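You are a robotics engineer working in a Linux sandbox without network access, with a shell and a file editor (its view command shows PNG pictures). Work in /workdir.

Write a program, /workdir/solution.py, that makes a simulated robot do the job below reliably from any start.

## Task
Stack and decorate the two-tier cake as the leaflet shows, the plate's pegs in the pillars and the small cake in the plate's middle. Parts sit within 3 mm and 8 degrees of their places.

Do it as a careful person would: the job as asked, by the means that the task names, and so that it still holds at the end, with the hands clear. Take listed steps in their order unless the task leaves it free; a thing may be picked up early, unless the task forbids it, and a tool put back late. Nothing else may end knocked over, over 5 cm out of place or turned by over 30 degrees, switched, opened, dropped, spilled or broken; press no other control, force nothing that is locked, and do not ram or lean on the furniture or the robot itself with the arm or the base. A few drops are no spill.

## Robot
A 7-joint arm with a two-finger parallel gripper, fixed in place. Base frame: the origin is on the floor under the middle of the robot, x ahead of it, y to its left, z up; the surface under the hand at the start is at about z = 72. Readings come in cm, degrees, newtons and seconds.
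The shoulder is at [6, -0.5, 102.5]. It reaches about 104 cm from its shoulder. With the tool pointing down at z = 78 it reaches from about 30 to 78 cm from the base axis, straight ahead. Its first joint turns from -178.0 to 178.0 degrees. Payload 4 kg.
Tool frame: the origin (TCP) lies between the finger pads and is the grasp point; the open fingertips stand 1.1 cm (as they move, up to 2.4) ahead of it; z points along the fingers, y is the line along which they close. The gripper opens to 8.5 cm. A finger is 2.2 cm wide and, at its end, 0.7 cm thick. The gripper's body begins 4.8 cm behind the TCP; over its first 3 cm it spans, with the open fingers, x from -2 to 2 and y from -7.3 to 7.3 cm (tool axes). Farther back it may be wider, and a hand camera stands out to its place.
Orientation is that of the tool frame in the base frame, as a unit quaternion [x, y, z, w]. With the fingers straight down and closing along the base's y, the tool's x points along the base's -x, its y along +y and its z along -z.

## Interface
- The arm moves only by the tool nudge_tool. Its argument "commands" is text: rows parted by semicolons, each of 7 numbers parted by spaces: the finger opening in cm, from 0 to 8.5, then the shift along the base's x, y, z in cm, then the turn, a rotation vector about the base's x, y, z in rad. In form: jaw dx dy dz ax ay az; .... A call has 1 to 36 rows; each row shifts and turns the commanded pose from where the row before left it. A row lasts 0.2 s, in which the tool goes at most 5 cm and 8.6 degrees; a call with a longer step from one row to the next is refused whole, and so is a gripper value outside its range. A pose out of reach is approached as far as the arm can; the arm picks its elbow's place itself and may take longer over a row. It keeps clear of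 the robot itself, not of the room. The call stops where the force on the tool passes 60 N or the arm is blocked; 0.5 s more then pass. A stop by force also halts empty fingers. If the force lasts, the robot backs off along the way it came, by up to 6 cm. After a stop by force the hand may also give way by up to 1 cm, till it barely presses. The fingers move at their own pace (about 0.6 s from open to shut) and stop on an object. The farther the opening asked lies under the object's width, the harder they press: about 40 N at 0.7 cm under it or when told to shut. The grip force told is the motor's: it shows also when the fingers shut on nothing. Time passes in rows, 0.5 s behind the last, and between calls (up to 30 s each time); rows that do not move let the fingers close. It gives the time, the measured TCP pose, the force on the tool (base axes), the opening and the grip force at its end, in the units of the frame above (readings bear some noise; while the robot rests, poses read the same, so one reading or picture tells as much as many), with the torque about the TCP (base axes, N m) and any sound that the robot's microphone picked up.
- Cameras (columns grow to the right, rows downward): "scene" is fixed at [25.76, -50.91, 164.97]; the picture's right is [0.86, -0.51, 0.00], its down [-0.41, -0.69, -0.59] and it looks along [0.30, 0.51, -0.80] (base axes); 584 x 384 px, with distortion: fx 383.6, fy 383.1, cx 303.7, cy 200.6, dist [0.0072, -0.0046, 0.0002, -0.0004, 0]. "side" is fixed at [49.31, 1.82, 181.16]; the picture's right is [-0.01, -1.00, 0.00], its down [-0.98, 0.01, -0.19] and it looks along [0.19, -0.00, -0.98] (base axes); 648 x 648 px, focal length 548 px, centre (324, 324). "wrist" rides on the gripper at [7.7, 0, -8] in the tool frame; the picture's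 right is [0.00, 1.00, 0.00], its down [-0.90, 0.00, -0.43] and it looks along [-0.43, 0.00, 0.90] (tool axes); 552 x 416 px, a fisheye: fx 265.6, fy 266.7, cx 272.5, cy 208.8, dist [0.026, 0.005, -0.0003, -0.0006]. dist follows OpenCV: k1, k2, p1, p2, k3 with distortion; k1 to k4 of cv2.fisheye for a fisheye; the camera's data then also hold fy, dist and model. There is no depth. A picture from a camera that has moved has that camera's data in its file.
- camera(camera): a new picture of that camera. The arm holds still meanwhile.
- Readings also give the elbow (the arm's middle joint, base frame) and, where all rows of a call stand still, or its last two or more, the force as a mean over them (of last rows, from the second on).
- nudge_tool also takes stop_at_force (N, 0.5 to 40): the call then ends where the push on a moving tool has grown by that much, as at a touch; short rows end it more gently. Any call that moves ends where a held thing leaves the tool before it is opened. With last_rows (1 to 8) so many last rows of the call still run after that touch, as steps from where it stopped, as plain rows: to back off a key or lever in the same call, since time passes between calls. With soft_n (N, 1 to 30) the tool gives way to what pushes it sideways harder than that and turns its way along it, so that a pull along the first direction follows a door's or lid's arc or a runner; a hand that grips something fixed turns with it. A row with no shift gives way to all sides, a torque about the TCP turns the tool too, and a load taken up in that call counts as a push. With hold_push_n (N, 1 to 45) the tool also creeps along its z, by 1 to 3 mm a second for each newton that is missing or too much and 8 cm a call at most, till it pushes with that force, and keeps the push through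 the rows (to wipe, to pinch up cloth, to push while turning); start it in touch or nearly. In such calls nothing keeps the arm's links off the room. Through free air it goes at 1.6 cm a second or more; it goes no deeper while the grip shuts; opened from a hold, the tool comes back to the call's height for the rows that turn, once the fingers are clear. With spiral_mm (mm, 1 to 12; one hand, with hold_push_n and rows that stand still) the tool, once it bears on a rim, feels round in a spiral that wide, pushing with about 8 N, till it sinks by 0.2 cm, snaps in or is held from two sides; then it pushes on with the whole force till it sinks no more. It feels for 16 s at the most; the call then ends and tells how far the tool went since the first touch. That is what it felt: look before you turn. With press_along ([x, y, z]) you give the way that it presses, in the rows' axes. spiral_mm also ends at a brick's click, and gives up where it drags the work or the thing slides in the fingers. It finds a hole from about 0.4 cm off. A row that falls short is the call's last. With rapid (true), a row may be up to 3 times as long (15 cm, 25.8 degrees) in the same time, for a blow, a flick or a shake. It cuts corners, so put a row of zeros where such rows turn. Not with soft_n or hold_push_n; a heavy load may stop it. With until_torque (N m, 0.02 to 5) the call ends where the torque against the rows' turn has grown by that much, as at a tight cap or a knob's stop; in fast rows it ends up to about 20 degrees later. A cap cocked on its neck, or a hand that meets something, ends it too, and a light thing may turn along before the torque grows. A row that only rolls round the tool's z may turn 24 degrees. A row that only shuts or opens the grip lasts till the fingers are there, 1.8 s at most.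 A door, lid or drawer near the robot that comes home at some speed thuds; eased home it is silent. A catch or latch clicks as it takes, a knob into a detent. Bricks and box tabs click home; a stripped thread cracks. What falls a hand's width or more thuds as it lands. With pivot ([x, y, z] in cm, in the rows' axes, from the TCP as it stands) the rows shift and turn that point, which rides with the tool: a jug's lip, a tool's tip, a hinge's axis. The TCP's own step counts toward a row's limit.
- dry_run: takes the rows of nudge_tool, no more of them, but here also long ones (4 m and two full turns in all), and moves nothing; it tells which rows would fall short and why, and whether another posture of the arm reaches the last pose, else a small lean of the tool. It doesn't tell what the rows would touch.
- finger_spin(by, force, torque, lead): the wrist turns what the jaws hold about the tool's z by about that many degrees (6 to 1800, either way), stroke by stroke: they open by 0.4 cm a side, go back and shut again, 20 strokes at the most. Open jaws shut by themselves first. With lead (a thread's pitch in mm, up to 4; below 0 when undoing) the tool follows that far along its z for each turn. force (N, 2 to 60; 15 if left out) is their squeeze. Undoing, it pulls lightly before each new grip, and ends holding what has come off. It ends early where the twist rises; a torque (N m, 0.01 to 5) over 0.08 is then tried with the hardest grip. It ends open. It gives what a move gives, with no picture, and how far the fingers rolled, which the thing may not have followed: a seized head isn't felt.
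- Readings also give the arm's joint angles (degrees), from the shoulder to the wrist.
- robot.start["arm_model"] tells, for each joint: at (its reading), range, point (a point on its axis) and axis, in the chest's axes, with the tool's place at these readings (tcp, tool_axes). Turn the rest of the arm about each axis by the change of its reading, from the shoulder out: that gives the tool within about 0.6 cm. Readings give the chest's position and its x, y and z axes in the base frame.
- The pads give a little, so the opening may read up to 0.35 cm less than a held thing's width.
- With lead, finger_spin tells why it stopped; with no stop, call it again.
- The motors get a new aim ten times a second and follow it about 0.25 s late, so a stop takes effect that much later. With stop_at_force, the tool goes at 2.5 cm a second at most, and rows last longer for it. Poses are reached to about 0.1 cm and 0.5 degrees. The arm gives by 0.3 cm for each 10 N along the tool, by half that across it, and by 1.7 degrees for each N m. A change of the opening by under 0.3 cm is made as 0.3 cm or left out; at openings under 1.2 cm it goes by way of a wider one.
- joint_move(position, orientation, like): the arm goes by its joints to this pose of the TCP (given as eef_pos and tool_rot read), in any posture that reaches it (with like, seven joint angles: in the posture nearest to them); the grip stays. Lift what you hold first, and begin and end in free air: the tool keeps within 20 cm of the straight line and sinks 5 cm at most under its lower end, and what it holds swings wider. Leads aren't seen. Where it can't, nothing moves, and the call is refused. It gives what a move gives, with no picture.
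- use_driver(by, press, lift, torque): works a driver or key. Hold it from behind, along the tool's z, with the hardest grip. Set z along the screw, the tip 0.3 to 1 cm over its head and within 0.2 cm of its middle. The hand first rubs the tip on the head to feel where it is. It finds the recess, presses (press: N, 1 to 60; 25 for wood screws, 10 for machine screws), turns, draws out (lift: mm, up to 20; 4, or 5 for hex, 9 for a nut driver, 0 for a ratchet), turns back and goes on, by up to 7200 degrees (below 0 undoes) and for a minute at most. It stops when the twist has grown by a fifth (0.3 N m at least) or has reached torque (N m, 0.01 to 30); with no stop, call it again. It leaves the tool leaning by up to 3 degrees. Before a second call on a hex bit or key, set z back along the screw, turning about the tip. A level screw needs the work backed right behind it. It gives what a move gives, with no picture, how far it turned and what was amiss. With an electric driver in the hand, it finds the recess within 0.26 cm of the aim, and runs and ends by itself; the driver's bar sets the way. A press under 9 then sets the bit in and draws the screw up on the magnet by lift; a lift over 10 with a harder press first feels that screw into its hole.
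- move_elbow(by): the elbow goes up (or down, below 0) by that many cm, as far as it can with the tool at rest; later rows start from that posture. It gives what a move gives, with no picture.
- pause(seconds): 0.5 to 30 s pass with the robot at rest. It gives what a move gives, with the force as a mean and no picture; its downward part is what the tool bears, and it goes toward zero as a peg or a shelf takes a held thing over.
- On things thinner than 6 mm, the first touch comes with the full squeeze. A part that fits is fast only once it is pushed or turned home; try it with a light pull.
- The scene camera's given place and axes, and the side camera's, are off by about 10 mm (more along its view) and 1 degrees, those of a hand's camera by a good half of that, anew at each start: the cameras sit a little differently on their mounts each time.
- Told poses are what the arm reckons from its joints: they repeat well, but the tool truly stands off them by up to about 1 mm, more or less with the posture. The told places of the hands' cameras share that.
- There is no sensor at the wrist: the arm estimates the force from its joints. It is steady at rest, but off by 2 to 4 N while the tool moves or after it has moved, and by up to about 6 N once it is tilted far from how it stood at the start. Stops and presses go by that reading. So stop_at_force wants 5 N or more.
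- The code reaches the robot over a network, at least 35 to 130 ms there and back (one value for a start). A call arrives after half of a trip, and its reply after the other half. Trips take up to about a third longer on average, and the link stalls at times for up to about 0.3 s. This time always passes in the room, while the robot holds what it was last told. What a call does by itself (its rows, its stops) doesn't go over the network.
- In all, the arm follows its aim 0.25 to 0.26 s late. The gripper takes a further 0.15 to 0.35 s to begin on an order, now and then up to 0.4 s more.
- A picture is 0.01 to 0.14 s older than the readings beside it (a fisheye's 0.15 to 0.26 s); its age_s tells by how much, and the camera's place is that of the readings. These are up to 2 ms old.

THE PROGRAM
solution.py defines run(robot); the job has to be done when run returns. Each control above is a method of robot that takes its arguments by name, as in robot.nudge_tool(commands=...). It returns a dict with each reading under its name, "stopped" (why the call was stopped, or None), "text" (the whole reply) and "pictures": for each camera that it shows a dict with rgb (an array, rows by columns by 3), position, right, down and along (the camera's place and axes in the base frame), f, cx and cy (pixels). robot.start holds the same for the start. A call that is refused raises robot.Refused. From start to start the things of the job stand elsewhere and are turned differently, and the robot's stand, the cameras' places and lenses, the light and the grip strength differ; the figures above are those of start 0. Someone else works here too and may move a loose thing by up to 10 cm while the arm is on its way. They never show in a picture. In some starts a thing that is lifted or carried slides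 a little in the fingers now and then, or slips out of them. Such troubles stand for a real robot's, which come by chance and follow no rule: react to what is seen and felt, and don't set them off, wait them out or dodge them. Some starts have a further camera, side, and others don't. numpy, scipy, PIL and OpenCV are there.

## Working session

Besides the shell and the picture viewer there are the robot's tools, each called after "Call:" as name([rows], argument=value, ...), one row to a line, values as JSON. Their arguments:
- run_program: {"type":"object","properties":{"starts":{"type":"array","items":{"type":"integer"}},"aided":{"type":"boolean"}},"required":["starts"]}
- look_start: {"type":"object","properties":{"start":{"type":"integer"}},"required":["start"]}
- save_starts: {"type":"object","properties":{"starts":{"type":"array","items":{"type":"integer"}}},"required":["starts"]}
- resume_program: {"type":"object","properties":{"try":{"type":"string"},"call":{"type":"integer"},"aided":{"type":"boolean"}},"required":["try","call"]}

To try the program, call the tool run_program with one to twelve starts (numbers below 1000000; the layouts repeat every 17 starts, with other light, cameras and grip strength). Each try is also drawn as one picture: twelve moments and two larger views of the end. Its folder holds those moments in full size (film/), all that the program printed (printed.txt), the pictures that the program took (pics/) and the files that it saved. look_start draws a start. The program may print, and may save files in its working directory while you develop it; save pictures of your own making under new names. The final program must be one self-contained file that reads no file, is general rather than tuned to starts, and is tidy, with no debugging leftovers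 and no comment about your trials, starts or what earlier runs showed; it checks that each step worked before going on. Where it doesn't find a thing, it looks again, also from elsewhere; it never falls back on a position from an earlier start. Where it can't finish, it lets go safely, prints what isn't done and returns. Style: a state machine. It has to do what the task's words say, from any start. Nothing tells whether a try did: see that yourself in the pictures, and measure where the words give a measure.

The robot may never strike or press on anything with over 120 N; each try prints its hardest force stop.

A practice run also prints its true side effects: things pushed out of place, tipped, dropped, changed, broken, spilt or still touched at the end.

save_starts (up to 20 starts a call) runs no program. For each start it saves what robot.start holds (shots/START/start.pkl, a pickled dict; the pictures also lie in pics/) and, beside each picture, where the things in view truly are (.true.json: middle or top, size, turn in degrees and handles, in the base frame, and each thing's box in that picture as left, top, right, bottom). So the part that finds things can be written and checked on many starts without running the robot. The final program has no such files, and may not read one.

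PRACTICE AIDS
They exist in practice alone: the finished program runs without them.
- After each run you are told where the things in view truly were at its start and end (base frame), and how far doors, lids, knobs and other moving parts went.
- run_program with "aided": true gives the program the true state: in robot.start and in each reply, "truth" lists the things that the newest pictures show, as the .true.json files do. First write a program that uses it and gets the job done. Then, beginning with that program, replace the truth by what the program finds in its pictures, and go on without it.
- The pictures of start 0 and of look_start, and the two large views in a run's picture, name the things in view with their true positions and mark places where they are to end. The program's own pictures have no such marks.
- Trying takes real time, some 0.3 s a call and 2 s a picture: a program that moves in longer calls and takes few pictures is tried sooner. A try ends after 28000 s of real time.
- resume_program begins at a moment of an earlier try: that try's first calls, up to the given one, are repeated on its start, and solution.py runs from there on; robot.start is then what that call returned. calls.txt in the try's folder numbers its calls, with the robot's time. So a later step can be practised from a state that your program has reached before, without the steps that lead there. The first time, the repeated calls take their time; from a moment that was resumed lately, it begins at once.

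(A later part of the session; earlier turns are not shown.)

View /workdir/v/m.png

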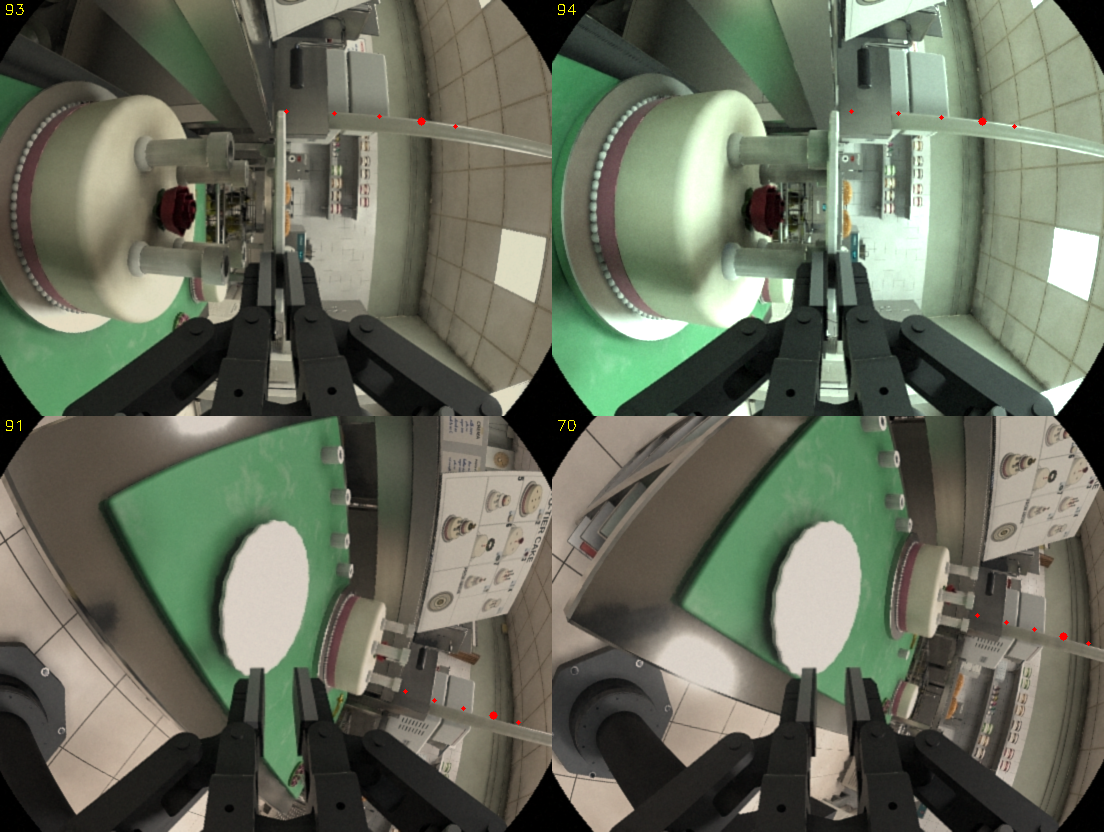

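```bash
cd /workdir && wc -l src/*.py && cat src/60_scene.py
```

```text
   144 src/10_geometry.py
   348 src/20_arm.py
   103 src/30_camera.py
   125 src/40_parts.py
   136 src/50_sight.py
   188 src/55_search.py
    78 src/58_calibration.py
   344 src/60_scene.py
    59 src/65_handler.py
   270 src/70_pincher.py
   189 src/74_plate.py
   224 src/78_fork.py
   154 src/90_job.py
  2362 total


# ---------------------------------------------------------------------- the scene

@dataclass(eq=False)
class Part:
    kind: Kind
    pose: Pose
    placed: bool = False

    @property
    def middle(self):
        return self.kind.middle(self.pose)

    @property
    def top(self):
        return self.pose([0, 0, self.kind.height])


class Scene:
    """Where things were last seen, and the solids that the arm has to keep off."""
    WANTED = {SMALL: 1, PLATE: 1, ROSE: 1, WREATH: 1, HEART: 1, PILLAR: 4}

    def __init__(self):
        self.board = self.large = self.held = None
        self.parts, self.holders = [], []
        self.stand, self.furniture = box(Pose(), (-20, -17, 0), (20, 17, 87)), []
        self.unseen = [box(Pose(), (-100, -100, 0), (100, 100, 88))]

    def set_board(self, board):
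        self.board = board
        self.holders = [Part(HOLDER, board * Pose(place), True) for place in HOLDER_PLACES]

    def furnish(self, view):
        """The board lies on a table, with a laden bench behind it and a cart at its right."""
        bench = steel_edge(view, self.board.p + 15.5 * UP, EX, 19.7) - 0.3
        cart = steel_edge(view, self.board.p + 14.3 * UP, -EY, 39.8) - 0.2
        self.furniture = [box(Pose(self.board.p), *corners) for corners in (
            ((-23, -42, -30), (23, 42, TABLE_TOP - BOARD_TOP)),
            ((bench, -60, -30), (80, 60, 16)), ((25, -60, -30), (80, 60, 33)), ((30, -60, -30), (80, 60, 44)),
            ((-40, -90, -30), (40, -cart - 0.8, 14)), ((-40, -90, 10.5), (40, -cart, 14.7)),
            ((-40, -90, -30), (40, -cart - 3, 19)))]

    def cover(self):
        """Keep the arm over everything that may stand on the table, till it has been seen."""
        self.unseen = [box(self.board, (-23, -42, -30), (23, 42, 9))]

    def move_tower(self, pose):
        """Put the large cake at a pose, with all that has been placed on it."""
        change = pose * self.large.pose.inverse()
        for part in self.parts:
            if part.placed:
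                part.pose = change * part.pose

    def tower(self):
        """The large cake with the wide parts on it, as one kind of part."""
        local = self.large.pose.inverse()
        return replace(LARGE, pieces=[(local * part.pose)(piece) for kind in (LARGE, PLATE, SMALL)
                                      for part in self.placed(kind) for piece in kind.pieces[:2 - (kind is PLATE)]])

    def move_top_tier(self, shift):
        for part in self.parts:
            if part.placed and part.kind in (SMALL, WREATH, HEART):
                part.pose = part.pose.moved(shift)

    def move_board(self, shift):
        """Shift the board with all that is on it."""
        self.set_board(self.board.moved(shift))
        for part in self.parts:
            if part is not self.held:
                part.pose = part.pose.moved(shift)

    def loose(self, kind):
        return [part for part in self.parts if part.kind is kind and not part.placed]

    def placed(self, kind):
        return [part for part in self.parts if part.kind is kind and part.placed]

    def lacks(self, kind):
        """Whether a part of this kind has not been found."""
        return len(self.loose(kind) + self.placed(kind)) < self.WANTED[kind]

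    def holes(self):
        return self.large.pose(HOLES + LARGE_HEIGHT * UP)

    def is_free(self, hole):
        return not any(norm(level(part.pose.p - hole)) < 1.5 for part in self.placed(ROSE) + self.placed(PILLAR))

    def base_of(self, kind):
        """The placed part that a part of this kind goes on; for the plate, the cake under its pillars."""
        return self.placed({SMALL: PLATE, WREATH: SMALL, HEART: SMALL}.get(kind, LARGE))[0]

    def seats(self, kind):
        """The poses, all equally right, that the next part of a kind may end in."""
        if kind is PILLAR:
            place = max((hole for hole in self.holes()[1:] if self.is_free(hole)), key=norm) - SPIGOT * UP
        elif kind is PLATE:
            place = np.mean([pillar.top for pillar in self.placed(PILLAR)], axis=0) - PEG * UP
        else:
            place = self.base_of(kind).top - (SPIGOT if kind in (ROSE, HEART) else 0) * UP
        yaws = range(0, 360, 90 if kind in (PLATE, HEART) else 15)
        return [upright(place, azimuth_of(self.large.pose.x) + yaw) for yaw in yaws]

    def free_spots(self, count=8):
        """The roomiest places on the board, away from the way that the small cake has to go."""
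        spots = grid(self.board, *(BOARD_HALF - 7), 3).reshape(-1, 3)
        room = np.minimum(clearance(self.things(), spots[:, None] + UP, 0.0), 9 - overhang(self.board, spots) / 10)
        for cake in self.loose(SMALL):
            room -= 5 * (norm(spots - cake.pose.p) < 24)
        return spots[cheapest(-room, count)]

    def floor_under(self, point):
        """The height of the top that lies under a point."""
        tops = [part.top[2] for part in self.parts if part.placed and part.kind in (LARGE, PLATE, SMALL)
                and part.top[2] < point[2] + 1 and norm(level(point - part.top)) < part.kind.drums[-1][0] + 1]
        return max(tops, default=BOARD_TOP if overhang(self.board, point) < 1 else TABLE_TOP)

    def room(self):
        board = [box(self.board, (*-BOARD_HALF, -1), (*BOARD_HALF, 0))] if self.board else []
        return [self.stand] + self.furniture + board

    def things(self, *without):
        parts = [part for part in self.parts + self.holders if part is not self.held and part not in without]
        return self.unseen + [solid for part in parts for solid in part.kind.solids(part.pose)]

    def solids(self, *without):
        return self.room() + self.things(*without)


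class Eyes:
    """Moves the wrist camera about, measures things and keeps the scene up to date."""

    def __init__(self, arm, scene):
        self.arm, self.scene, self.camera = arm, scene, Camera(arm)
        self.surveys = 0

    def look(self):
        return self.camera.look()

    def look_from(self, poses, costs):
        """Take a picture from the best of some tool poses."""
        tracks, solids = [[pose] for pose in poses], self.scene.solids()
        self.arm.travel_to_best(tracks, costs + self.arm.rate(tracks, solids, self.arm.balls(), 1.5, 3), solids)
        return self.look()

    def look_like(self, target, distance, azimuth, lean, sight):
        """Take a picture from about a given viewpoint."""
        changes = np.array(list(itertools.product((0, 3, 6), (0, 15, -15, 30, -30, 50, -50), (0, 10, -10, 20, -20))))
        poses = [viewpoint(target, distance + far, azimuth + turn, lean + tip, sight) for far, turn, tip in changes]
        return self.look_from(poses, np.abs(changes) @ [1 / 4, 1 / 30, 1 / 20])

    def look_at(self, target, distance, side=UP, off=0.0, ignore=()):
        """Take a picture of a point, unobstructed, from off degrees beside the direction side."""
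        options = np.array(list(itertools.product((0, 4, 9), range(-150, 181, 30), (-20, 0, 14, 28, 42))))
        poses = [viewpoint(target, distance + far, azimuth, lean, 14) for far, azimuth, lean in options]
        sights = np.array([pose(CAMERA_SEAT) - target for pose in poses])
        lines = target + np.linspace(0.15, 1, 12)[:, None] * sights[:, None]
        hidden = clearance(self.scene.things(*ignore), lines, 1.0) < 0
        astray = np.abs(np.degrees(np.arccos(np.clip(unit(sights) @ unit(side), -1, 1))) - off)
        turns = np.array([norm(self.arm.pose.turn_to(pose)) for pose in poses])
        steep = unit(sights)[:, 2] > 0.68
        return self.look_from(poses, options[:, 0] / 8 + astray / 15 + turns / 6 + 3 * hidden + 3 * ~steep)

    def survey(self):
        """Look over the whole table and find the board, the large cake and all loose parts."""
        scene = self.scene
        views = [] if scene.board else [self._find_board()]
        scene.cover()
        aside = (0, 5, -5)[self.surveys % 3]
        self.surveys += 1
        for ahead, left in ((6, 25), (-9, 25), (-9, 0), (6, 0), (6, -25), (-9, -25)):
            views.append(self.look_like(scene.board((ahead + aside / 2, left + aside, 0)), 30, 3 * aside, 12, 12))
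        if scene.large is None:
            self._calibrate(views)
        scene.set_board(fit_board(scene.board, views[-6:]))
        self._find_parts(views[-6:])
        scene.unseen = []

    def _find_board(self):
        for azimuth, height in ((0, 112), (20, 116), (-20, 116)):
            self.arm.travel([Pose((48, -4, height), axes(heading(azimuth, 72), heading(azimuth)))], self.scene.solids())
            view = self.look()
            board = find_board(view)
            if board:
                self.scene.set_board(fit_board(board, [view]))
                self.scene.furnish(view)
                return view
        raise Setback('the board is not seen')

    def _calibrate(self, views):
        guess = self.scene.board.moved(LARGE_HEIGHT * UP)
        tops = [hole_sightings(view, guess.moved(ahead * guess.x + left * guess.y))[0] for view in views[-4:-2]
                for ahead, left in itertools.product((0, -4.5, 4.5, -9, 9), (0, -4.5, 4.5, -9, 9))]
        top = next((top for top in tops if top), None)
        if top is None:
            raise Setback('the large cake is not seen')
        close = [self.look_like(top.p, distance, azimuth_of(top.p) + azimuth, lean, sight)
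                 for distance, azimuth, lean, sight in ((20, 0, 10, 12), (16, 75, 0, 5), (18, 75, 40, 10),
                                                        (18, 0, 40, 10), (18, -75, 40, 10), (16, -75, 0, 5))]
        top = calibrate(self.camera, close + nearest_views(views, top.p, 7), top)
        self.scene.large = Part(LARGE, top.moved(-LARGE_HEIGHT * UP), True)
        self.scene.parts.append(self.scene.large)

    def _find_parts(self, views):
        scene, search = self.scene, Search(views, self.scene.board)
        self._follow_tower(views)
        scene.parts = [part for part in scene.parts if part.placed]
        for part in scene.parts:
            search.blank(part.kind, part.pose)
        for kind, count in scene.WANTED.items():
            if kind is PILLAR:
                for holder in scene.holders:
                    search.blank(HOLDER, holder.pose)
            for _ in range(count - len(scene.placed(kind))):
                pose = search.find(kind)
                if pose:
                    scene.parts.append(Part(kind, pose))

    def _follow_tower(self, views):
        """Follow the large cake if it no longer stands where it stood."""
        scene, old = self.scene, self.scene.large.pose
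        near = nearest_views(views, scene.large.middle, 4) or views
        pose, shares = fit(scene.tower(), old, near, np.array([0.5, 0.5, 0.1, 0.1, 0.1, 0.1]))
        if shares.mean() < 0.4:
            pose = Search(views, scene.board).find(LARGE) or old
        if norm(level(pose.p - old.p)) > 0.3:
            pose = old.moved(level(pose.p - old.p))
            scene.move_tower(pose * yawed(ring_turn(near, pose.moved(LARGE_HEIGHT * UP))))

    def find_tower(self):
        self._follow_tower(self.two_views(self.scene.large, far=28))

    def refit(self, part, views, least=0.6):
        """Fit a resting part in views; False, and nothing changed, if one of them does not confirm it."""
        pose, shares = settle(part.kind, part.pose, views)
        confirmed = shares.mean() > least and shares.min() > least - 0.15
        if confirmed:
            part.pose = laid_flat(part.kind, pose, views)
        return confirmed

    def two_views(self, part, side=UP, far=None):
        """Two pictures of a part, 35 degrees apart, from close by or from a given distance."""
        distance = far or 13 + 0.6 * part.kind.size
        first = self.look_at(part.middle, distance, side, 10, [part])
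        return [first, self.look_at(part.middle, distance, first.pose.p - part.middle, 35, [part])]

    def locate(self, part):
        """Measure a loose part and its neighbours from close by; gives the views."""
        views = self.two_views(part)
        if not self.refit(part, views):
            raise Setback(f'the {part.kind.name} is not where it was')
        for other in self.scene.parts:
            if other is not part and not other.placed and norm(other.middle - part.middle) < 11:
                self.refit(other, views)
        return views

    def find_on_tower(self, kind):
        """A part that has been left at or beside its place, or None."""
        scene = self.scene
        seat = scene.seats(kind)[0]
        if kind is PILLAR:
            views = self.two_views(Part(kind, scene.large.pose.moved(LARGE_HEIGHT * UP)), far=22)
            poses = [self._standing_pillar(upright(hole - SPIGOT * UP), views)
                     for hole in scene.holes()[1:] if scene.is_free(hole)]
            return next((Part(kind, pose, True) for pose in poses if pose), None)
        views = self.two_views(Part(kind, seat))
        fits = [settle(kind, seat.moved(shift), views) for shift in grid(Pose(), 4, 4, 1).reshape(-1, 3)]
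        pose, shares = max(fits, key=lambda result: result[1].min())
        return Part(kind, pose, kind is SMALL) if shares.min() > 0.6 else None

    @staticmethod
    def _standing_pillar(pose, views):
        """The pose of a pillar near this one, by the hole in its top; None unless both views agree on it."""
        first, second = (dot_offsets(view, pose([PILLAR.height * UP]), 1.2)[0] for view in views)
        return pose.moved((first + second) / 2) if norm(first - second) < 0.25 else None

    def measure_placed(self, part):
        """The pose of a part that should stand in its place, or None if it is not seen there."""
        for side in (UP, heading(120, -60), heading(240, -60)):
            views = self.two_views(part, side)
            if part.kind in (ROSE, PILLAR):
                self.follow_holes(views[0])
            if part.kind is PILLAR:
                pose = self._standing_pillar(part.pose, views)
            else:
                pose, shares = settle(part.kind, part.pose, views)
                pose = pose if shares.mean() > 0.45 else None
            if pose:
                return pose
        return None

    def measure_top_tier(self):
        """Look straight down on the small cake; gives the shift that centres it, and its wreath, on the plate."""
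        scene = self.scene
        cake, plate = scene.placed(SMALL)[0], scene.placed(PLATE)[0]
        view = self.look_at(cake.top, 14, ignore=scene.parts)
        sliding = np.array([0.6, 0.6, 0.05, 0.1, 0.1, 0.001])
        pose, shares = fit(PLATE, plate.pose, [view], sliding, reaches=(18, 12, 8, 5, 3, 2.5))
        if shares[0] < 0.5:
            raise Setback('the rim of the plate is not seen')
        scene.move_tower(scene.large.pose.moved(level(pose.p - plate.pose.p)))
        shift = hole_offset(view, cake.pose, 1.0 if scene.placed(WREATH) else 3.0)
        for wreath in scene.placed(WREATH):
            pose, shares = fit(WREATH, wreath.pose, [view], sliding + [0, 0, 0, 0, 0, 10])
            seen = level(pose.p - wreath.pose.p) if shares[0] > 0.5 else None
            if scene.placed(HEART):         # it covers the hole
                shift = seen
            elif seen is not None and shift is not None:
                wreath.pose = wreath.pose.moved(seen - shift)
        if shift is None:
            raise Setback('the small cake is not seen on the plate')
        scene.move_top_tier(shift)
        return level(plate.pose.p - np.mean([part.pose.p for part in [cake] + scene.placed(WREATH)], axis=0))

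    def follow_holes(self, view):
        """Correct the large cake's place by the open holes that a view shows from above, if they agree."""
        scene = self.scene
        holes = [hole for hole in scene.holes() if scene.is_free(hole) and angle_between(view.pose.p - hole, UP) < 45]
        offsets = dot_offsets(view, np.array(holes), 0.8) if holes else np.zeros((0, 3))
        offsets = offsets[~np.isnan(offsets[:, 0])]
        if len(offsets) == 1 and norm(offsets[0]) < 0.25 or len(offsets) > 1 and offsets.std(0).max() < 0.15:
            scene.move_tower(scene.large.pose.moved(np.median(offsets, axis=0)))

    def confirms_tower(self, view, least=0.33):
        """Whether a view shows the tower where it is thought to stand."""
        if not self.scene.placed(PLATE):
            self.follow_holes(view)
        leeway = np.array([0.1, 0.1, 0.1, 0.3, 0.3, 0.001])
        return fit(self.scene.tower(), self.scene.large.pose, [view], leeway, reaches=(4, 2.5))[1][0] > least

    def show_over_board(self, tools, points, heights=(7, 12)):
        """Poses with these tool orientations that show points (tool frame) against bare board, and their costs."""
        scene = self.scene
        spots = grid(scene.board, *(BOARD_HALF - 5), 4).reshape(-1, 3)
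        sight = unit(points.mean(0) - CAMERA_SEAT)
        poses = [Pose(spot + tool.R @ (sight * height / (tool.R @ sight)[2] - points.mean(0)), tool.R)
                 for tool in tools for spot in spots for height in heights if (tool.R @ sight)[2] < -0.4]
        eyes = np.array([pose(CAMERA_SEAT) for pose in poses])[:, None]
        rays = np.array([pose(points) for pose in poses]) - eyes
        ground = eyes + rays * (BOARD_TOP - eyes[..., 2:]) / np.minimum(rays[..., 2:], -0.1)
        lines = ground[:, :, None] + np.linspace(0, 0.45, 6)[:, None] * (eyes - ground)[:, :, None]
        bare = np.minimum(clearance(scene.things(), lines, 0.0), -overhang(scene.board, ground))
        effort = [norm(pose.p - self.arm.pose.p) / 30 + norm(self.arm.pose.turn_to(pose)) for pose in poses]
        return poses, 4 * np.clip(1 - bare / 2, 0, 1).mean(1) + effort
```

```bash
cd /workdir && cat src/10_geometry.py src/20_arm.py
```

```text
"""Stack and decorate the two-tier cake with one arm and its wrist camera.

The job is a state machine (class Job). Lengths are in cm, in the robot's base frame
unless a frame is named. A part's own frame has its origin in the middle of its foot
and its z along its upright axis.
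"""
import itertools
import math
from dataclasses import dataclass, replace

import cv2
import numpy as np
from scipy.optimize import least_squares
from scipy.spatial.transform import Rotation


class Setback(Exception):
    """A step did not work out; the state machine looks again and retries it."""


# ---------------------------------------------------------------------- geometry

EX, EY, UP = np.eye(3)


def norm(v):
    return np.linalg.norm(v, axis=-1)


def unit(v):
    v = np.asarray(v, float)
    return v / np.maximum(norm(v), 1e-12)[..., None]


def level(v):
    """The horizontal part of a vector."""
    return np.asarray(v, float) * [1, 1, 0]


def heading(azimuth, dip=0.0):
    """The direction at an azimuth, dipping below the horizontal (degrees)."""
    a, d = math.radians(azimuth), math.radians(dip)
    return np.array([math.cos(a) * math.cos(d), math.sin(a) * math.cos(d), -math.sin(d)])


def azimuth_of(v):
    return math.degrees(math.atan2(v[1], v[0]))


def wrap(angle, period=360.0):
    return (angle + period / 2) % period - period / 2


def angle_between(a, b):
    return math.degrees(math.acos(np.clip(unit(a) @ unit(b), -1, 1)))


def spin(axis, degrees):
    return Rotation.from_rotvec(unit(axis) * math.radians(degrees)).as_matrix()


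def axes(z, x):
    """The rotation with this z axis whose x axis comes nearest to x."""
    z = unit(z)
    x = unit(x - z * np.dot(x, z))
    return np.column_stack([x, np.cross(z, x), z])


def circle(radius, z=0.0, count=48):
    a = np.arange(count) * 2 * np.pi / count
    return np.column_stack([radius * np.cos(a), radius * np.sin(a), np.full(count, float(z))])


def cheapest(costs, count):
    """The indices of the lowest finite costs, in order."""
    return [int(index) for index in np.argsort(costs)[:count] if np.isfinite(costs[index])]


class Pose:
    """A rigid frame; calling it maps points from that frame to its parent."""

    def __init__(self, p=(0, 0, 0), R=np.eye(3)):
        self.p, self.R = np.array(p, float), np.array(R, float)
        self.x, self.y, self.z = self.R.T

    def __call__(self, points):
        return np.asarray(points, float) @ self.R.T + self.p

    def __mul__(self, other):
        return Pose(self(other.p), self.R @ other.R)

    def inverse(self):
        return Pose(-self.p @ self.R, self.R.T)

    def moved(self, shift):
        return Pose(self.p + shift, self.R)

    def turned(self, rotation, about):
        return Pose(rotation @ (self.p - about) + about, rotation @ self.R)

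    def turn_to(self, other):
        """The rotation vector that takes this frame's axes to the other's."""
        return Rotation.from_matrix(other.R @ self.R.T).as_rotvec()

    def towards(self, other, share):
        turn = Rotation.from_rotvec(share * self.turn_to(other)).as_matrix()
        return Pose(self.p + share * (other.p - self.p), turn @ self.R)


def upright(p, yaw=0.0):
    return Pose(p, spin(UP, yaw))


def yawed(yaw):
    return Pose(R=spin(UP, yaw))


# A solid is a function that gives the distance of points from its surface.

def box(pose, low, high):
    middle, half = np.add(high, low) / 2, np.subtract(high, low) / 2
    local = pose.inverse()

    def distance(points):
        d = np.abs(local(points) - middle) - half
        return norm(np.maximum(d, 0)) + np.minimum(d.max(-1), 0)
    return distance


def cylinder(pose, radius, low, high):
    local = pose.inverse()

    def distance(points):
        q = local(points)
        side = np.hypot(q[..., 0], q[..., 1]) - radius
        end = np.abs(q[..., 2] - (low + high) / 2) - (high - low) / 2
        return np.hypot(np.maximum(side, 0), np.maximum(end, 0)) + np.minimum(np.maximum(side, end), 0)
    return distance


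def clearance(solids, centres, radii):
    """The least distance between the solids and each set of balls."""
    return np.min([(solid(centres) - radii).min(-1) for solid in solids], axis=0)



# ---------------------------------------------------------------------- the arm

JAW_OPEN = 8.5
PAD_HALF_WIDTH = 1.1
PAD_THICKNESS = 0.75
CAMERA_SEAT = np.array([7.7, 0.0, -8.0])


def fingertip(gap):
    """How far the fingertips stand ahead of the TCP at an opening."""
    return math.sqrt(5.75 ** 2 - (gap / 2 - 0.57) ** 2) - 3.3


def finger_balls(gap):
    """Balls (x, y, z, radius; tool frame) that fill both fingers."""
    tip, y = fingertip(gap), gap / 2
    balls = [(x, y + out, tip, 0.0) for x in (-1.1, 1.1) for out in (0, PAD_THICKNESS)]
    balls += [(x, y + 0.38, tip - back, 0.38) for x in (-0.75, 0, 0.75) for back in (0.38, 1.1, 1.9, 2.7, 3.4)]
    elbow = 5.2 + 0.15 * gap
    for x in (-0.7, 0.7):
        balls += [(x, y + 1.0, tip - 3.0, 0.6), (x, y + 1.6, tip - 4.2, 0.8), (x, y + 2.4, tip - 5.1, 0.7),
                  (x, (y + 2.4 + elbow) / 2, (tip - 11.9) / 2, 0.8), (x, elbow, -6.8, 0.8), (x, 4.6, -8.4, 0.9),
                  (1.8 * x, y + 0.9, tip - 4.6, 0.6), (1.8 * x, y / 2 + 1.1, (tip - 10.6) / 2, 0.6)]
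    balls = np.array(balls)
    return np.vstack([balls, balls * [1, -1, 1, 1]])


def hand_balls(gap):
    """Balls that fill the fingers, the palm, the camera and the wrist."""
    palm = [(0, y, -6.8, 2.0) for y in (-2, 0, 2)] + [(0, 0, z, 4.0) for z in (-11.5, -14)]
    flange = [(*point, 1.0) for point in circle(3.4, -9.7, 12)]
    camera = [(7.7, y, -9, 2.2) for y in (-1, 1)] + [(5, 0, -11, 2.0)]
    wrist = [(0, 0, z, 4.8) for z in np.arange(-18, -32, -3.25)]
    return np.vstack([finger_balls(gap), palm, flange, camera, wrist])


def hand_clearance(solids, poses, balls):
    """For each tool pose, the clearance of balls that ride with the tool."""
    p, R = np.array([pose.p for pose in poses]), np.array([pose.R for pose in poses])
    return clearance(solids, balls[:, :3] @ R.transpose(0, 2, 1) + p[:, None], balls[:, 3])


def level_way(start, goal, rise=0.0, long_way=False, count=11):
    """Poses up from one pose, across and down to another, on which a level x axis stays level."""
    turn = wrap(azimuth_of(goal.x) - azimuth_of(start.x))
    turn -= long_way * math.copysign(360, turn)
    first, last = (pose.moved((max(start.p[2], goal.p[2]) + rise - pose.p[2]) * UP) for pose in (start, goal))
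    unturned = last.turned(spin(UP, -turn), last.p)
    across = [first.towards(unturned, share) for share in np.linspace(0, 1, count)]
    across = [pose.turned(spin(UP, share * turn), pose.p) for pose, share in zip(across, np.linspace(0, 1, count))]
    return [start, start.towards(first, 0.5), *across, last.towards(goal, 0.5), goal]


class Kinematics:
    """Forward and inverse kinematics of the shoulder-elbow-wrist arm (radians)."""

    def __init__(self, start):
        model, chest = start['arm_model'], np.array(start['chest position'], float)
        self.zero, self.limits = np.radians(model['at']), np.radians(model['range'])
        self.points, self.axes = np.array(model['point']) + chest, unit(model['axis'])
        self.tool = Pose(np.array(model['tcp']) + chest, Rotation.from_quat(start['tool_rot']).as_matrix())
        self.shoulder = np.append(self.points[0, :2], self.points[1, 2])
        self.lengths = norm(np.diff([*self.points[1::2], self.tool.p], axis=0))

    def forward(self, q):
        """Tool positions and rotations, joint points and joint axes for rows of joint angles."""
        R, t = np.tile(np.eye(3), (len(q), 1, 1)), np.zeros((len(q), 3))
        points, joint_axes = [], []
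        for point, axis, angle in zip(self.points, self.axes, (q - self.zero).T):
            points.append(R @ point + t)
            joint_axes.append(R @ axis)
            R = R @ Rotation.from_rotvec(angle[:, None] * axis).as_matrix()
            t = points[-1] - R @ point
        return R @ self.tool.p + t, R @ self.tool.R, np.stack(points, 1), np.stack(joint_axes, 1)

    def pose(self, q):
        p, R = self.forward(q[None])[:2]
        return Pose(p[0], R[0])

    def postures(self, poses):
        """Rough joint angles [pose, variant] for some elbow swivels and both wrist flips, and their strain."""
        p, R = np.array([pose.p for pose in poses]), np.array([pose.R for pose in poses])
        upper, fore, hand = self.lengths
        reach = p - hand * R[:, :, 2] - self.shoulder
        span, along = norm(reach), unit(reach)
        rise = unit(UP - along * along[:, 2:])
        lead = (span ** 2 + upper ** 2 - fore ** 2) / (2 * span)
        bulge = np.sqrt(np.maximum(upper ** 2 - lead ** 2, 0))
        angles, strains = [], []
        for swivel in np.radians([0, -20, 20, -40, 40]):
            elbow = along * lead[:, None] + bulge[:, None] * (math.cos(swivel) * rise
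                                                              + math.sin(swivel) * np.cross(along, rise))
            q1 = np.arctan2(elbow[:, 1], elbow[:, 0])
            q2 = np.arccos(np.clip(elbow[:, 2] / upper, -1, 1))
            link = Rotation.from_euler('ZY', np.column_stack([q1, q2]))
            forearm = link.inv().apply(unit(reach - elbow))
            q3, q4 = np.arctan2(forearm[:, 1], forearm[:, 0]), np.arccos(np.clip(forearm[:, 2], -1, 1))
            link = link * Rotation.from_euler('ZY', np.column_stack([q3, q4]))
            W = link.inv().as_matrix() @ (R * [-1, -1, 1])
            for flip in (1, -1):
                q5 = np.arctan2(flip * W[:, 1, 2], flip * W[:, 0, 2])
                q6 = flip * np.arccos(np.clip(W[:, 2, 2], -1, 1))
                q7 = np.arctan2(flip * W[:, 2, 1], -flip * W[:, 2, 0])
                q = np.column_stack([q1, q2, -q3, q4, -q5, q6, -q7])
                room = np.degrees(np.minimum(q - self.limits[:, 0], self.limits[:, 1] - q))
                room[:, 2] = 100 - np.degrees(np.abs(q3))       # beyond that the elbow is behind the shoulder
                room[:, 5] = np.minimum(room[:, 5], np.degrees(np.abs(q6)) - 8)
                strain = (np.maximum(1 - room / [30, 30, 30, 20, 50, 15, 40], 0) ** 2).sum(1)
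                strain += 1.5 * swivel ** 2 + 0.1 * q5 ** 2 + 0.02 * q7 ** 2
                angles.append(q)
                strains.append(np.where((room.min(1) > 2) & (span < upper + fore - 0.2), strain, np.inf))
        return np.stack(angles, 1), np.stack(strains, 1)

    def exact(self, q, pose):
        """The joint angles next to q that put the tool at the pose."""
        for _ in range(8):
            p, R, points, joint_axes = (value[0] for value in self.forward(q[None]))
            error = np.append(pose.p - p, 30 * Pose(p, R).turn_to(pose))
            jacobian = np.vstack([np.cross(joint_axes, p - points).T, 30 * joint_axes.T])
            q = q + jacobian.T @ np.linalg.solve(jacobian @ jacobian.T + 3 * np.eye(6), error)
        return q

    def body(self, q, balls):
        """Centres and radii of the balls on the tool and along the forearm, for rows of joint angles."""
        p, R, points, _ = self.forward(q)
        share = np.linspace(0, 1, 7)[:, None]
        forearm = points[:, 3, None] * (1 - share) + points[:, 5, None] * share
        centres = np.concatenate([balls[:, :3] @ R.transpose(0, 2, 1) + p[:, None], forearm], 1)
        return centres, np.append(balls[:, 3], np.full(len(share), 5.5))


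class Arm:
    """Moves the tool and keeps the latest readings."""

    def __init__(self, robot):
        self.robot = robot
        self.kinematics = Kinematics(robot.start)
        self.jaw = JAW_OPEN
        self.load = np.zeros((0, 4))
        self._read(robot.start)
        self.aim = self.pose
        self.way_out = None     # the pose in free air from which the work at hand began

    def _read(self, reply):
        self.pose = Pose(reply['eef_pos'], Rotation.from_quat(reply['tool_rot']).as_matrix())
        self.q = np.radians(reply['joint angles'])
        self.gap, self.squeeze = reply['finger_gap'], reply['gripper_force']
        self.force = np.array(reply['contact_force'], float)
        self.stopped = reply['stopped']

    def balls(self):
        return np.vstack([hand_balls(self.gap), self.load])

    def rows(self, rows, **options):
        """Run rows of (opening, shift, turn) in one call."""
        text = '; '.join(' '.join(f'{value:.4f}' for value in (jaw, *shift, *turn)) for jaw, shift, turn in rows)
        self._read(self.robot.nudge_tool(commands=text, **options))
        for self.jaw, shift, turn in rows:
            self.aim = Pose(self.aim.p + shift, Rotation.from_rotvec(turn).as_matrix() @ self.aim.R)
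        if self.stopped or not self.is_at(self.aim, 0.6, 3):
            self.aim = self.pose

    def is_at(self, pose, within, degrees):
        return norm(pose.p - self.pose.p) < within and np.degrees(norm(self.pose.turn_to(pose))) < degrees

    def set_jaw(self, opening):
        self.rows([(min(max(opening, 0.0), JAW_OPEN), np.zeros(3), np.zeros(3))])

    def pinch(self, width, press):
        """Shut the fingers on a rigid part, press cm under its width; True if they have met it."""
        for deeper in (0, 0.3):
            self.set_jaw(width - press - deeper)
            self.rest()
            if self.squeeze > 4:
                break
        return self.squeeze > 4 and width - 0.6 < self.gap < width + 0.7

    def grips(self):
        return self.squeeze > 4 and self.gap > 0.25

    def rest(self):
        """Stand still until the arm has settled."""
        self._read(self.robot.pause(seconds=0.5))

    def _stride(self, goal, speed, **options):
        shift, turn = goal.p - self.aim.p, self.aim.turn_to(goal)
        count = max(1, math.ceil(max(norm(shift) / (0.2 * speed), np.degrees(norm(turn)) / min(8, 0.8 * speed))))
        self.rows([(self.jaw, shift / count, turn / count)] * min(count, 36), **options)
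        return count <= 36

    def line(self, goal, speed=20.0):
        """Move straight to a pose at a speed in cm/s."""
        for _ in range(6):
            if self.is_at(goal, 0.02, 0.1):
                return
            if self._stride(goal, speed) and self.is_at(goal, 0.3 if self.stopped else 0.6, 3):
                return
            if self.stopped and 'held thing' not in self.stopped:
                break
        raise Setback(f'the tool did not get to its goal ({self.stopped or "out of reach"})')

    def withdraw(self):
        """Go back to free air from the work at hand."""
        way_out, self.way_out = self.way_out, None
        if way_out:
            self.line(way_out, 4)

    def feel(self, goal, speed, force):
        """Move slowly to a pose; True if something was touched on the way."""
        for _ in range(6):
            if self._stride(goal, speed, stop_at_force=force) or self.stopped:
                break
        return bool(self.stopped)

    def creep(self, goals, point, speed, force):
        """Feel through some poses, steering a point (tool frame) by its readings; gives how far short it ends."""
        for goal in goals:
            if self.feel(self.aim.moved(goal(point) - self.pose(point)), speed, force):
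                break
        return norm(goals[-1](point) - self.pose(point))

    def lower(self, goal, point, heights, speed=0.35, force=6.0):
        """Creep down through some heights over a pose."""
        return self.creep([goal.moved(height * UP) for height in heights], point, speed, force)

    def strain(self, tracks, solids, onward=False):
        """For each track (poses to pass on straight moves) the strain of the easiest posture, and how it begins.

        With onward, the tracks begin where the arm stands, in the posture that it has.
        """
        q, strain = self.kinematics.postures([pose for track in tracks for pose in track])
        able = np.isfinite(strain)
        if able.any():
            clear = clearance(solids, *self.kinematics.body(q[able], np.zeros((0, 4))))
            strain[able] += np.where(clear > 0.5, np.maximum(1 - clear / 5, 0), np.inf)
        q = q.reshape(len(tracks), -1, *q.shape[1:])
        strain = strain.reshape(q.shape[:3]).max(1)
        strain[np.abs(np.diff(q, axis=1)).max((1, 3), initial=0) > 1.2] = np.inf
        change = norm(q[:, 0] - self.q)
        strain += np.where(change < 2.2, 0, np.inf) if onward else 0.03 * change
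        best, index = strain.argmin(1), np.arange(len(tracks))
        return strain[index, best], q[index, 0, best]

    def rate(self, tracks, solids, balls, least, ample, onward=False):
        """The cost of each track: its strain, plus more the less room the balls on the tool have."""
        poses = [pose for track in tracks for pose in track]
        clear = hand_clearance(solids, poses, balls).reshape(len(tracks), -1).min(1)
        costs = np.where(clear > least, 2 * np.maximum((ample - clear) / (ample - least), 0) ** 2, np.inf)
        free = np.flatnonzero(np.isfinite(costs))
        if len(free):
            costs[free] += self.strain([tracks[index] for index in free], solids, onward)[0]
        return costs

    def travel_to_best(self, tracks, costs, solids):
        """Go to the beginning of the cheapest track that can be got to; gives its index."""
        for _ in range(2):
            for index in cheapest(costs, 6):
                goal, way = tracks[index][0], self._way(tracks[index], solids)
                if way:
                    self.way_out = None
                    poses = [self.kinematics.pose(q) for q in way[1:-1]] + [goal]
                    if all(self._swing(*step) for step in zip(way, way[1:], poses)):
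                        self.line(goal)
                        self.way_out = goal
                        return index
            self._climb(solids)
        raise Setback('there is no clear way to a pose')

    def _climb(self, solids):
        """Make the straight move that gains the most room without coming nearer to anything."""
        shifts = [up * UP - back * self.pose.z - pull * unit(level(self.pose.p))
                  for up, back, pull in itertools.product((0, 5, 10), (0, 6), (0, 6))]
        tracks = [[self.pose.moved(share * shift) for share in (0, 0.15, 0.3, 0.6, 1)] for shift in shifts]
        room = np.array([hand_clearance(solids, track, self.balls()) for track in tracks])
        costs = np.where(room.min(1) > min(room[0, 0] - 0.1, 2), -np.minimum(room[:, -1], 10), np.inf)
        for index in cheapest(costs + self.strain(tracks, solids, True)[0], 1):
            self.way_out = None
            self.line(tracks[index][-1], 8)

    def glide_to_best(self, tracks, costs, solids, speed=10.0):
        """Like travel_to_best, but on straight moves that keep the tool's x axis level; None if there is no way."""
        for index in cheapest(costs, 12):
            rises = np.repeat((0, 5, 11, 18), 2)
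            ways = [level_way(self.pose, tracks[index][0], rise, number % 2) for number, rise in enumerate(rises)]
            effort = self.rate(ways, solids, self.balls(), 1.2, 2.5, True) + rises / 10 + np.tile((0, 1), 4)
            effort += self.strain([way + tracks[index] for way in ways], solids, True)[0]
            for best in cheapest(effort, 1):
                self.way_out = None
                for pose in ways[best][1:]:
                    self.line(pose, speed)
                self.way_out = tracks[index][0]
                return index
        return None

    def travel(self, track, solids):
        self.travel_to_best([track], [0.0], solids)

    def _way(self, track, solids):
        """The postures to pass, by the joints, on the lowest clear way to a track; None if there is none."""
        goal = track[0]
        strain, rough = self.strain([track], solids)
        if not np.isfinite(strain[0]):
            return None
        last = self.kinematics.exact(rough[0], goal)
        if self._is_clear([self.q, last], solids):
            return [self.q, last]
        for rise, pull in sorted(itertools.product((4, 8, 13, 19, 26), (0, 8, 16)), key=sum):
            height = max(self.pose.p[2], goal.p[2]) + rise
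            over = [self.kinematics.exact(q, pose.moved(UP * (height - pose.p[2]) - pull * unit(level(pose.p))))
                    for q, pose in ((self.q, self.pose), (last, goal))]
            if self._is_clear([self.q, *over, last], solids):
                return [self.q, *over, last]
        return None

    def _is_clear(self, way, solids):
        q = np.vstack([np.linspace(a, b, 2 + int(np.abs(b - a).max() / 0.04)) for a, b in zip(way, way[1:])])
        limits = self.kinematics.limits
        if (np.array(way[1:]) < limits[:, 0]).any() or (np.array(way[1:]) > limits[:, 1]).any():
            return False
        centres, radii = self.kinematics.body(q, self.balls())
        clear = clearance(solids, centres, radii)
        wanted = np.minimum(2.5, np.minimum(*(clear[end] - 0.3 + 0.3 * norm(centres - centres[end]).max(1)
                                              for end in (0, -1))))
        return bool((clear >= wanted).all())

    def _swing(self, start, end, pose, depth=0):
        """Go by the joints to the next posture, in halves where the robot would take a detour; False if it refuses."""
        track = self.kinematics.forward(np.linspace(start, end, 9))[0]
        direct = (norm(track - np.linspace(track[0], track[-1], 9)).max() < 14
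                  and track[:, 2].min() > min(track[0, 2], track[-1, 2]) - 3)
        if direct and self._joint_move(pose, end):
            return True
        middle = (start + end) / 2
        return (depth < 3 and self._swing(start, middle, self.kinematics.pose(middle), depth + 1)
                and self._swing(middle, end, pose, depth + 1))

    def _joint_move(self, pose, like):
        try:
            self._read(self.robot.joint_move(position=pose.p.tolist(), like=np.degrees(like).tolist(),
                                             orientation=Rotation.from_matrix(pose.R).as_quat().tolist()))
        except self.robot.Refused:
            return False
        self.aim = self.pose
        if not self.is_at(pose, 2.0, 6):
            raise Setback(f'the arm stopped on its way ({self.stopped})')
        return True
```

```bash
cd /workdir && ls runs | tail -30; ls runs/044_start61 | head -30; ls runs/044_start61/pics | head; cat dev/st.py; cat dev/tr.py; cat dev/rp.py
```

```text
039_start13
039_start15
039_start16
039_start9
040_start12
040_start34
040_start39
040_start41
040_start47
040_start9
041_start47
042_start51
042_start52
042_start53
042_start54
042_start55
042_start56
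042_start57
042_start58
042_start59
043_start52
044_start60
044_start61
044_start62
044_start63
044_start64
044_start65
044_start66
044_start67
044_start76
calls.txt
film
film.png
log.txt
notes.pkl
pics
printed.txt
solution.py
trace.pkl
000_scene.json
000_scene.png
000_side.json
000_side.png
000_wrist.json
000_wrist.png
005_wrist.json
005_wrist.png
010_wrist.json
010_wrist.png
import sys; sys.path.insert(0,'/workdir/dev')
from rp import *
class R_: 
    class Refused(Exception): pass
def state(run,call):
    """a Job with the last noted scene before a call and the arm as it stood then"""
    d=f'/workdir/runs/{run}'; T=pickle.load(open(d+'/trace.pkl','rb')); N=pickle.load(open(d+'/notes.pkl','rb'))
    r=R_(); r.start=T[0][2]; job=Job(r); s=job.scene
    n=[n for n in N if n[0]=='state' and n[1]<=call][-1]
    s.set_board(Pose(*n[2])); furnish(L,s,int(run.split('start')[1])); s.unseen=[]; s.parts=[Part(KINDS[k],Pose(p,Rm),pl) for k,p,Rm,pl in n[3]]; s.large=s.placed(LARGE)[0]
    job.arm._read([t[2] for t in T[:call] if isinstance(t[2],dict) and 'eef_pos' in t[2]][-1]); job.arm.aim=job.arm.pose
    return job
import pickle,cv2,numpy as np,glob,sys
def load(run):
    f=glob.glob(f'/workdir/runs/{run}*/trace.pkl') if not str(run).endswith('pkl') else [run]
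    T=pickle.load(open(sorted(f)[0],'rb'))
    for n,k,r in T:
        if isinstance(r,dict):
            for p in r['pictures'].values(): p['rgb']=cv2.imdecode(p['rgb'],cv2.IMREAD_UNCHANGED)
    return T
def shots(T):
    out=[]; last=None
    for i,(n,k,r) in enumerate(T):
        if not isinstance(r,dict): continue
        if 'eef_pos' in r: last=r
        if n=='camera' and 'wrist' in r['pictures']: out.append(dict(call=i,name=k.get('name',''),pic=r['pictures']['wrist'],state=last,truth=r.get('truth')))
    return out
if __name__=='__main__':
    from mont import mont
    S=shots(load(sys.argv[1])); idx=[i for i in eval(sys.argv[2]) if i<len(S)]; cols=int(sys.argv[3]); sc=float(sys.argv[4]) if len(sys.argv)>4 else 1
    mont([cv2.resize(S[i]['pic']['rgb'],None,fx=sc,fy=sc,interpolation=cv2.INTER_CUBIC if sc>1 else cv2.INTER_AREA) for i in idx],cols,'/workdir/v/m.png',[f"{i} {S[i]['name']}" for i in idx])
import sys,time; sys.path.insert(0,'/workdir/dev')
from ds import *
L=lib(); globals().update({k:v for k,v in L.items() if not k.startswith('__')})
KINDS={k.name:k for k in (PILLAR,HEART,ROSE,WREATH,SMALL,PLATE,LARGE,HOLDER)}
def replay(run):
    d=sorted(glob.glob(f'/workdir/runs/{run}'))[0]
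    cam,V=views(L,tr.shots(tr.load(d+'/trace.pkl'))); N=pickle.load(open(d+'/notes.pkl','rb'))
    for n in N:
        if n[0]=='cal': cam.correction=Pose(n[1],n[2]); cam.doubt=0.25
    for i,v in enumerate(V): v.n=i
    return V,N
def fits(run,which,size=220,zoom=2,cols=4,guess=False):
    V,N=replay(run); ims=[]; lab=[]
    for n in N:
        if n[0]=='fit':
            for k,sh in zip(n[2],n[5]):
                if which(n[1],k):
                    ims.append(overlay(L,V[k],KINDS[n[1]],Pose(*n[3 if guess else 4]),size,zoom,(0,0,255) if n[1] in('rose','wreath') else (255,0,0))); lab.append(f'{k} {n[1]} {sh:.2f}')
    mont(ims,cols,'/workdir/v/m.png',lab)
if __name__=='__main__':
    fits(sys.argv[1],eval('lambda name,k:'+sys.argv[2]),*[eval(a) for a in sys.argv[3:]])
```

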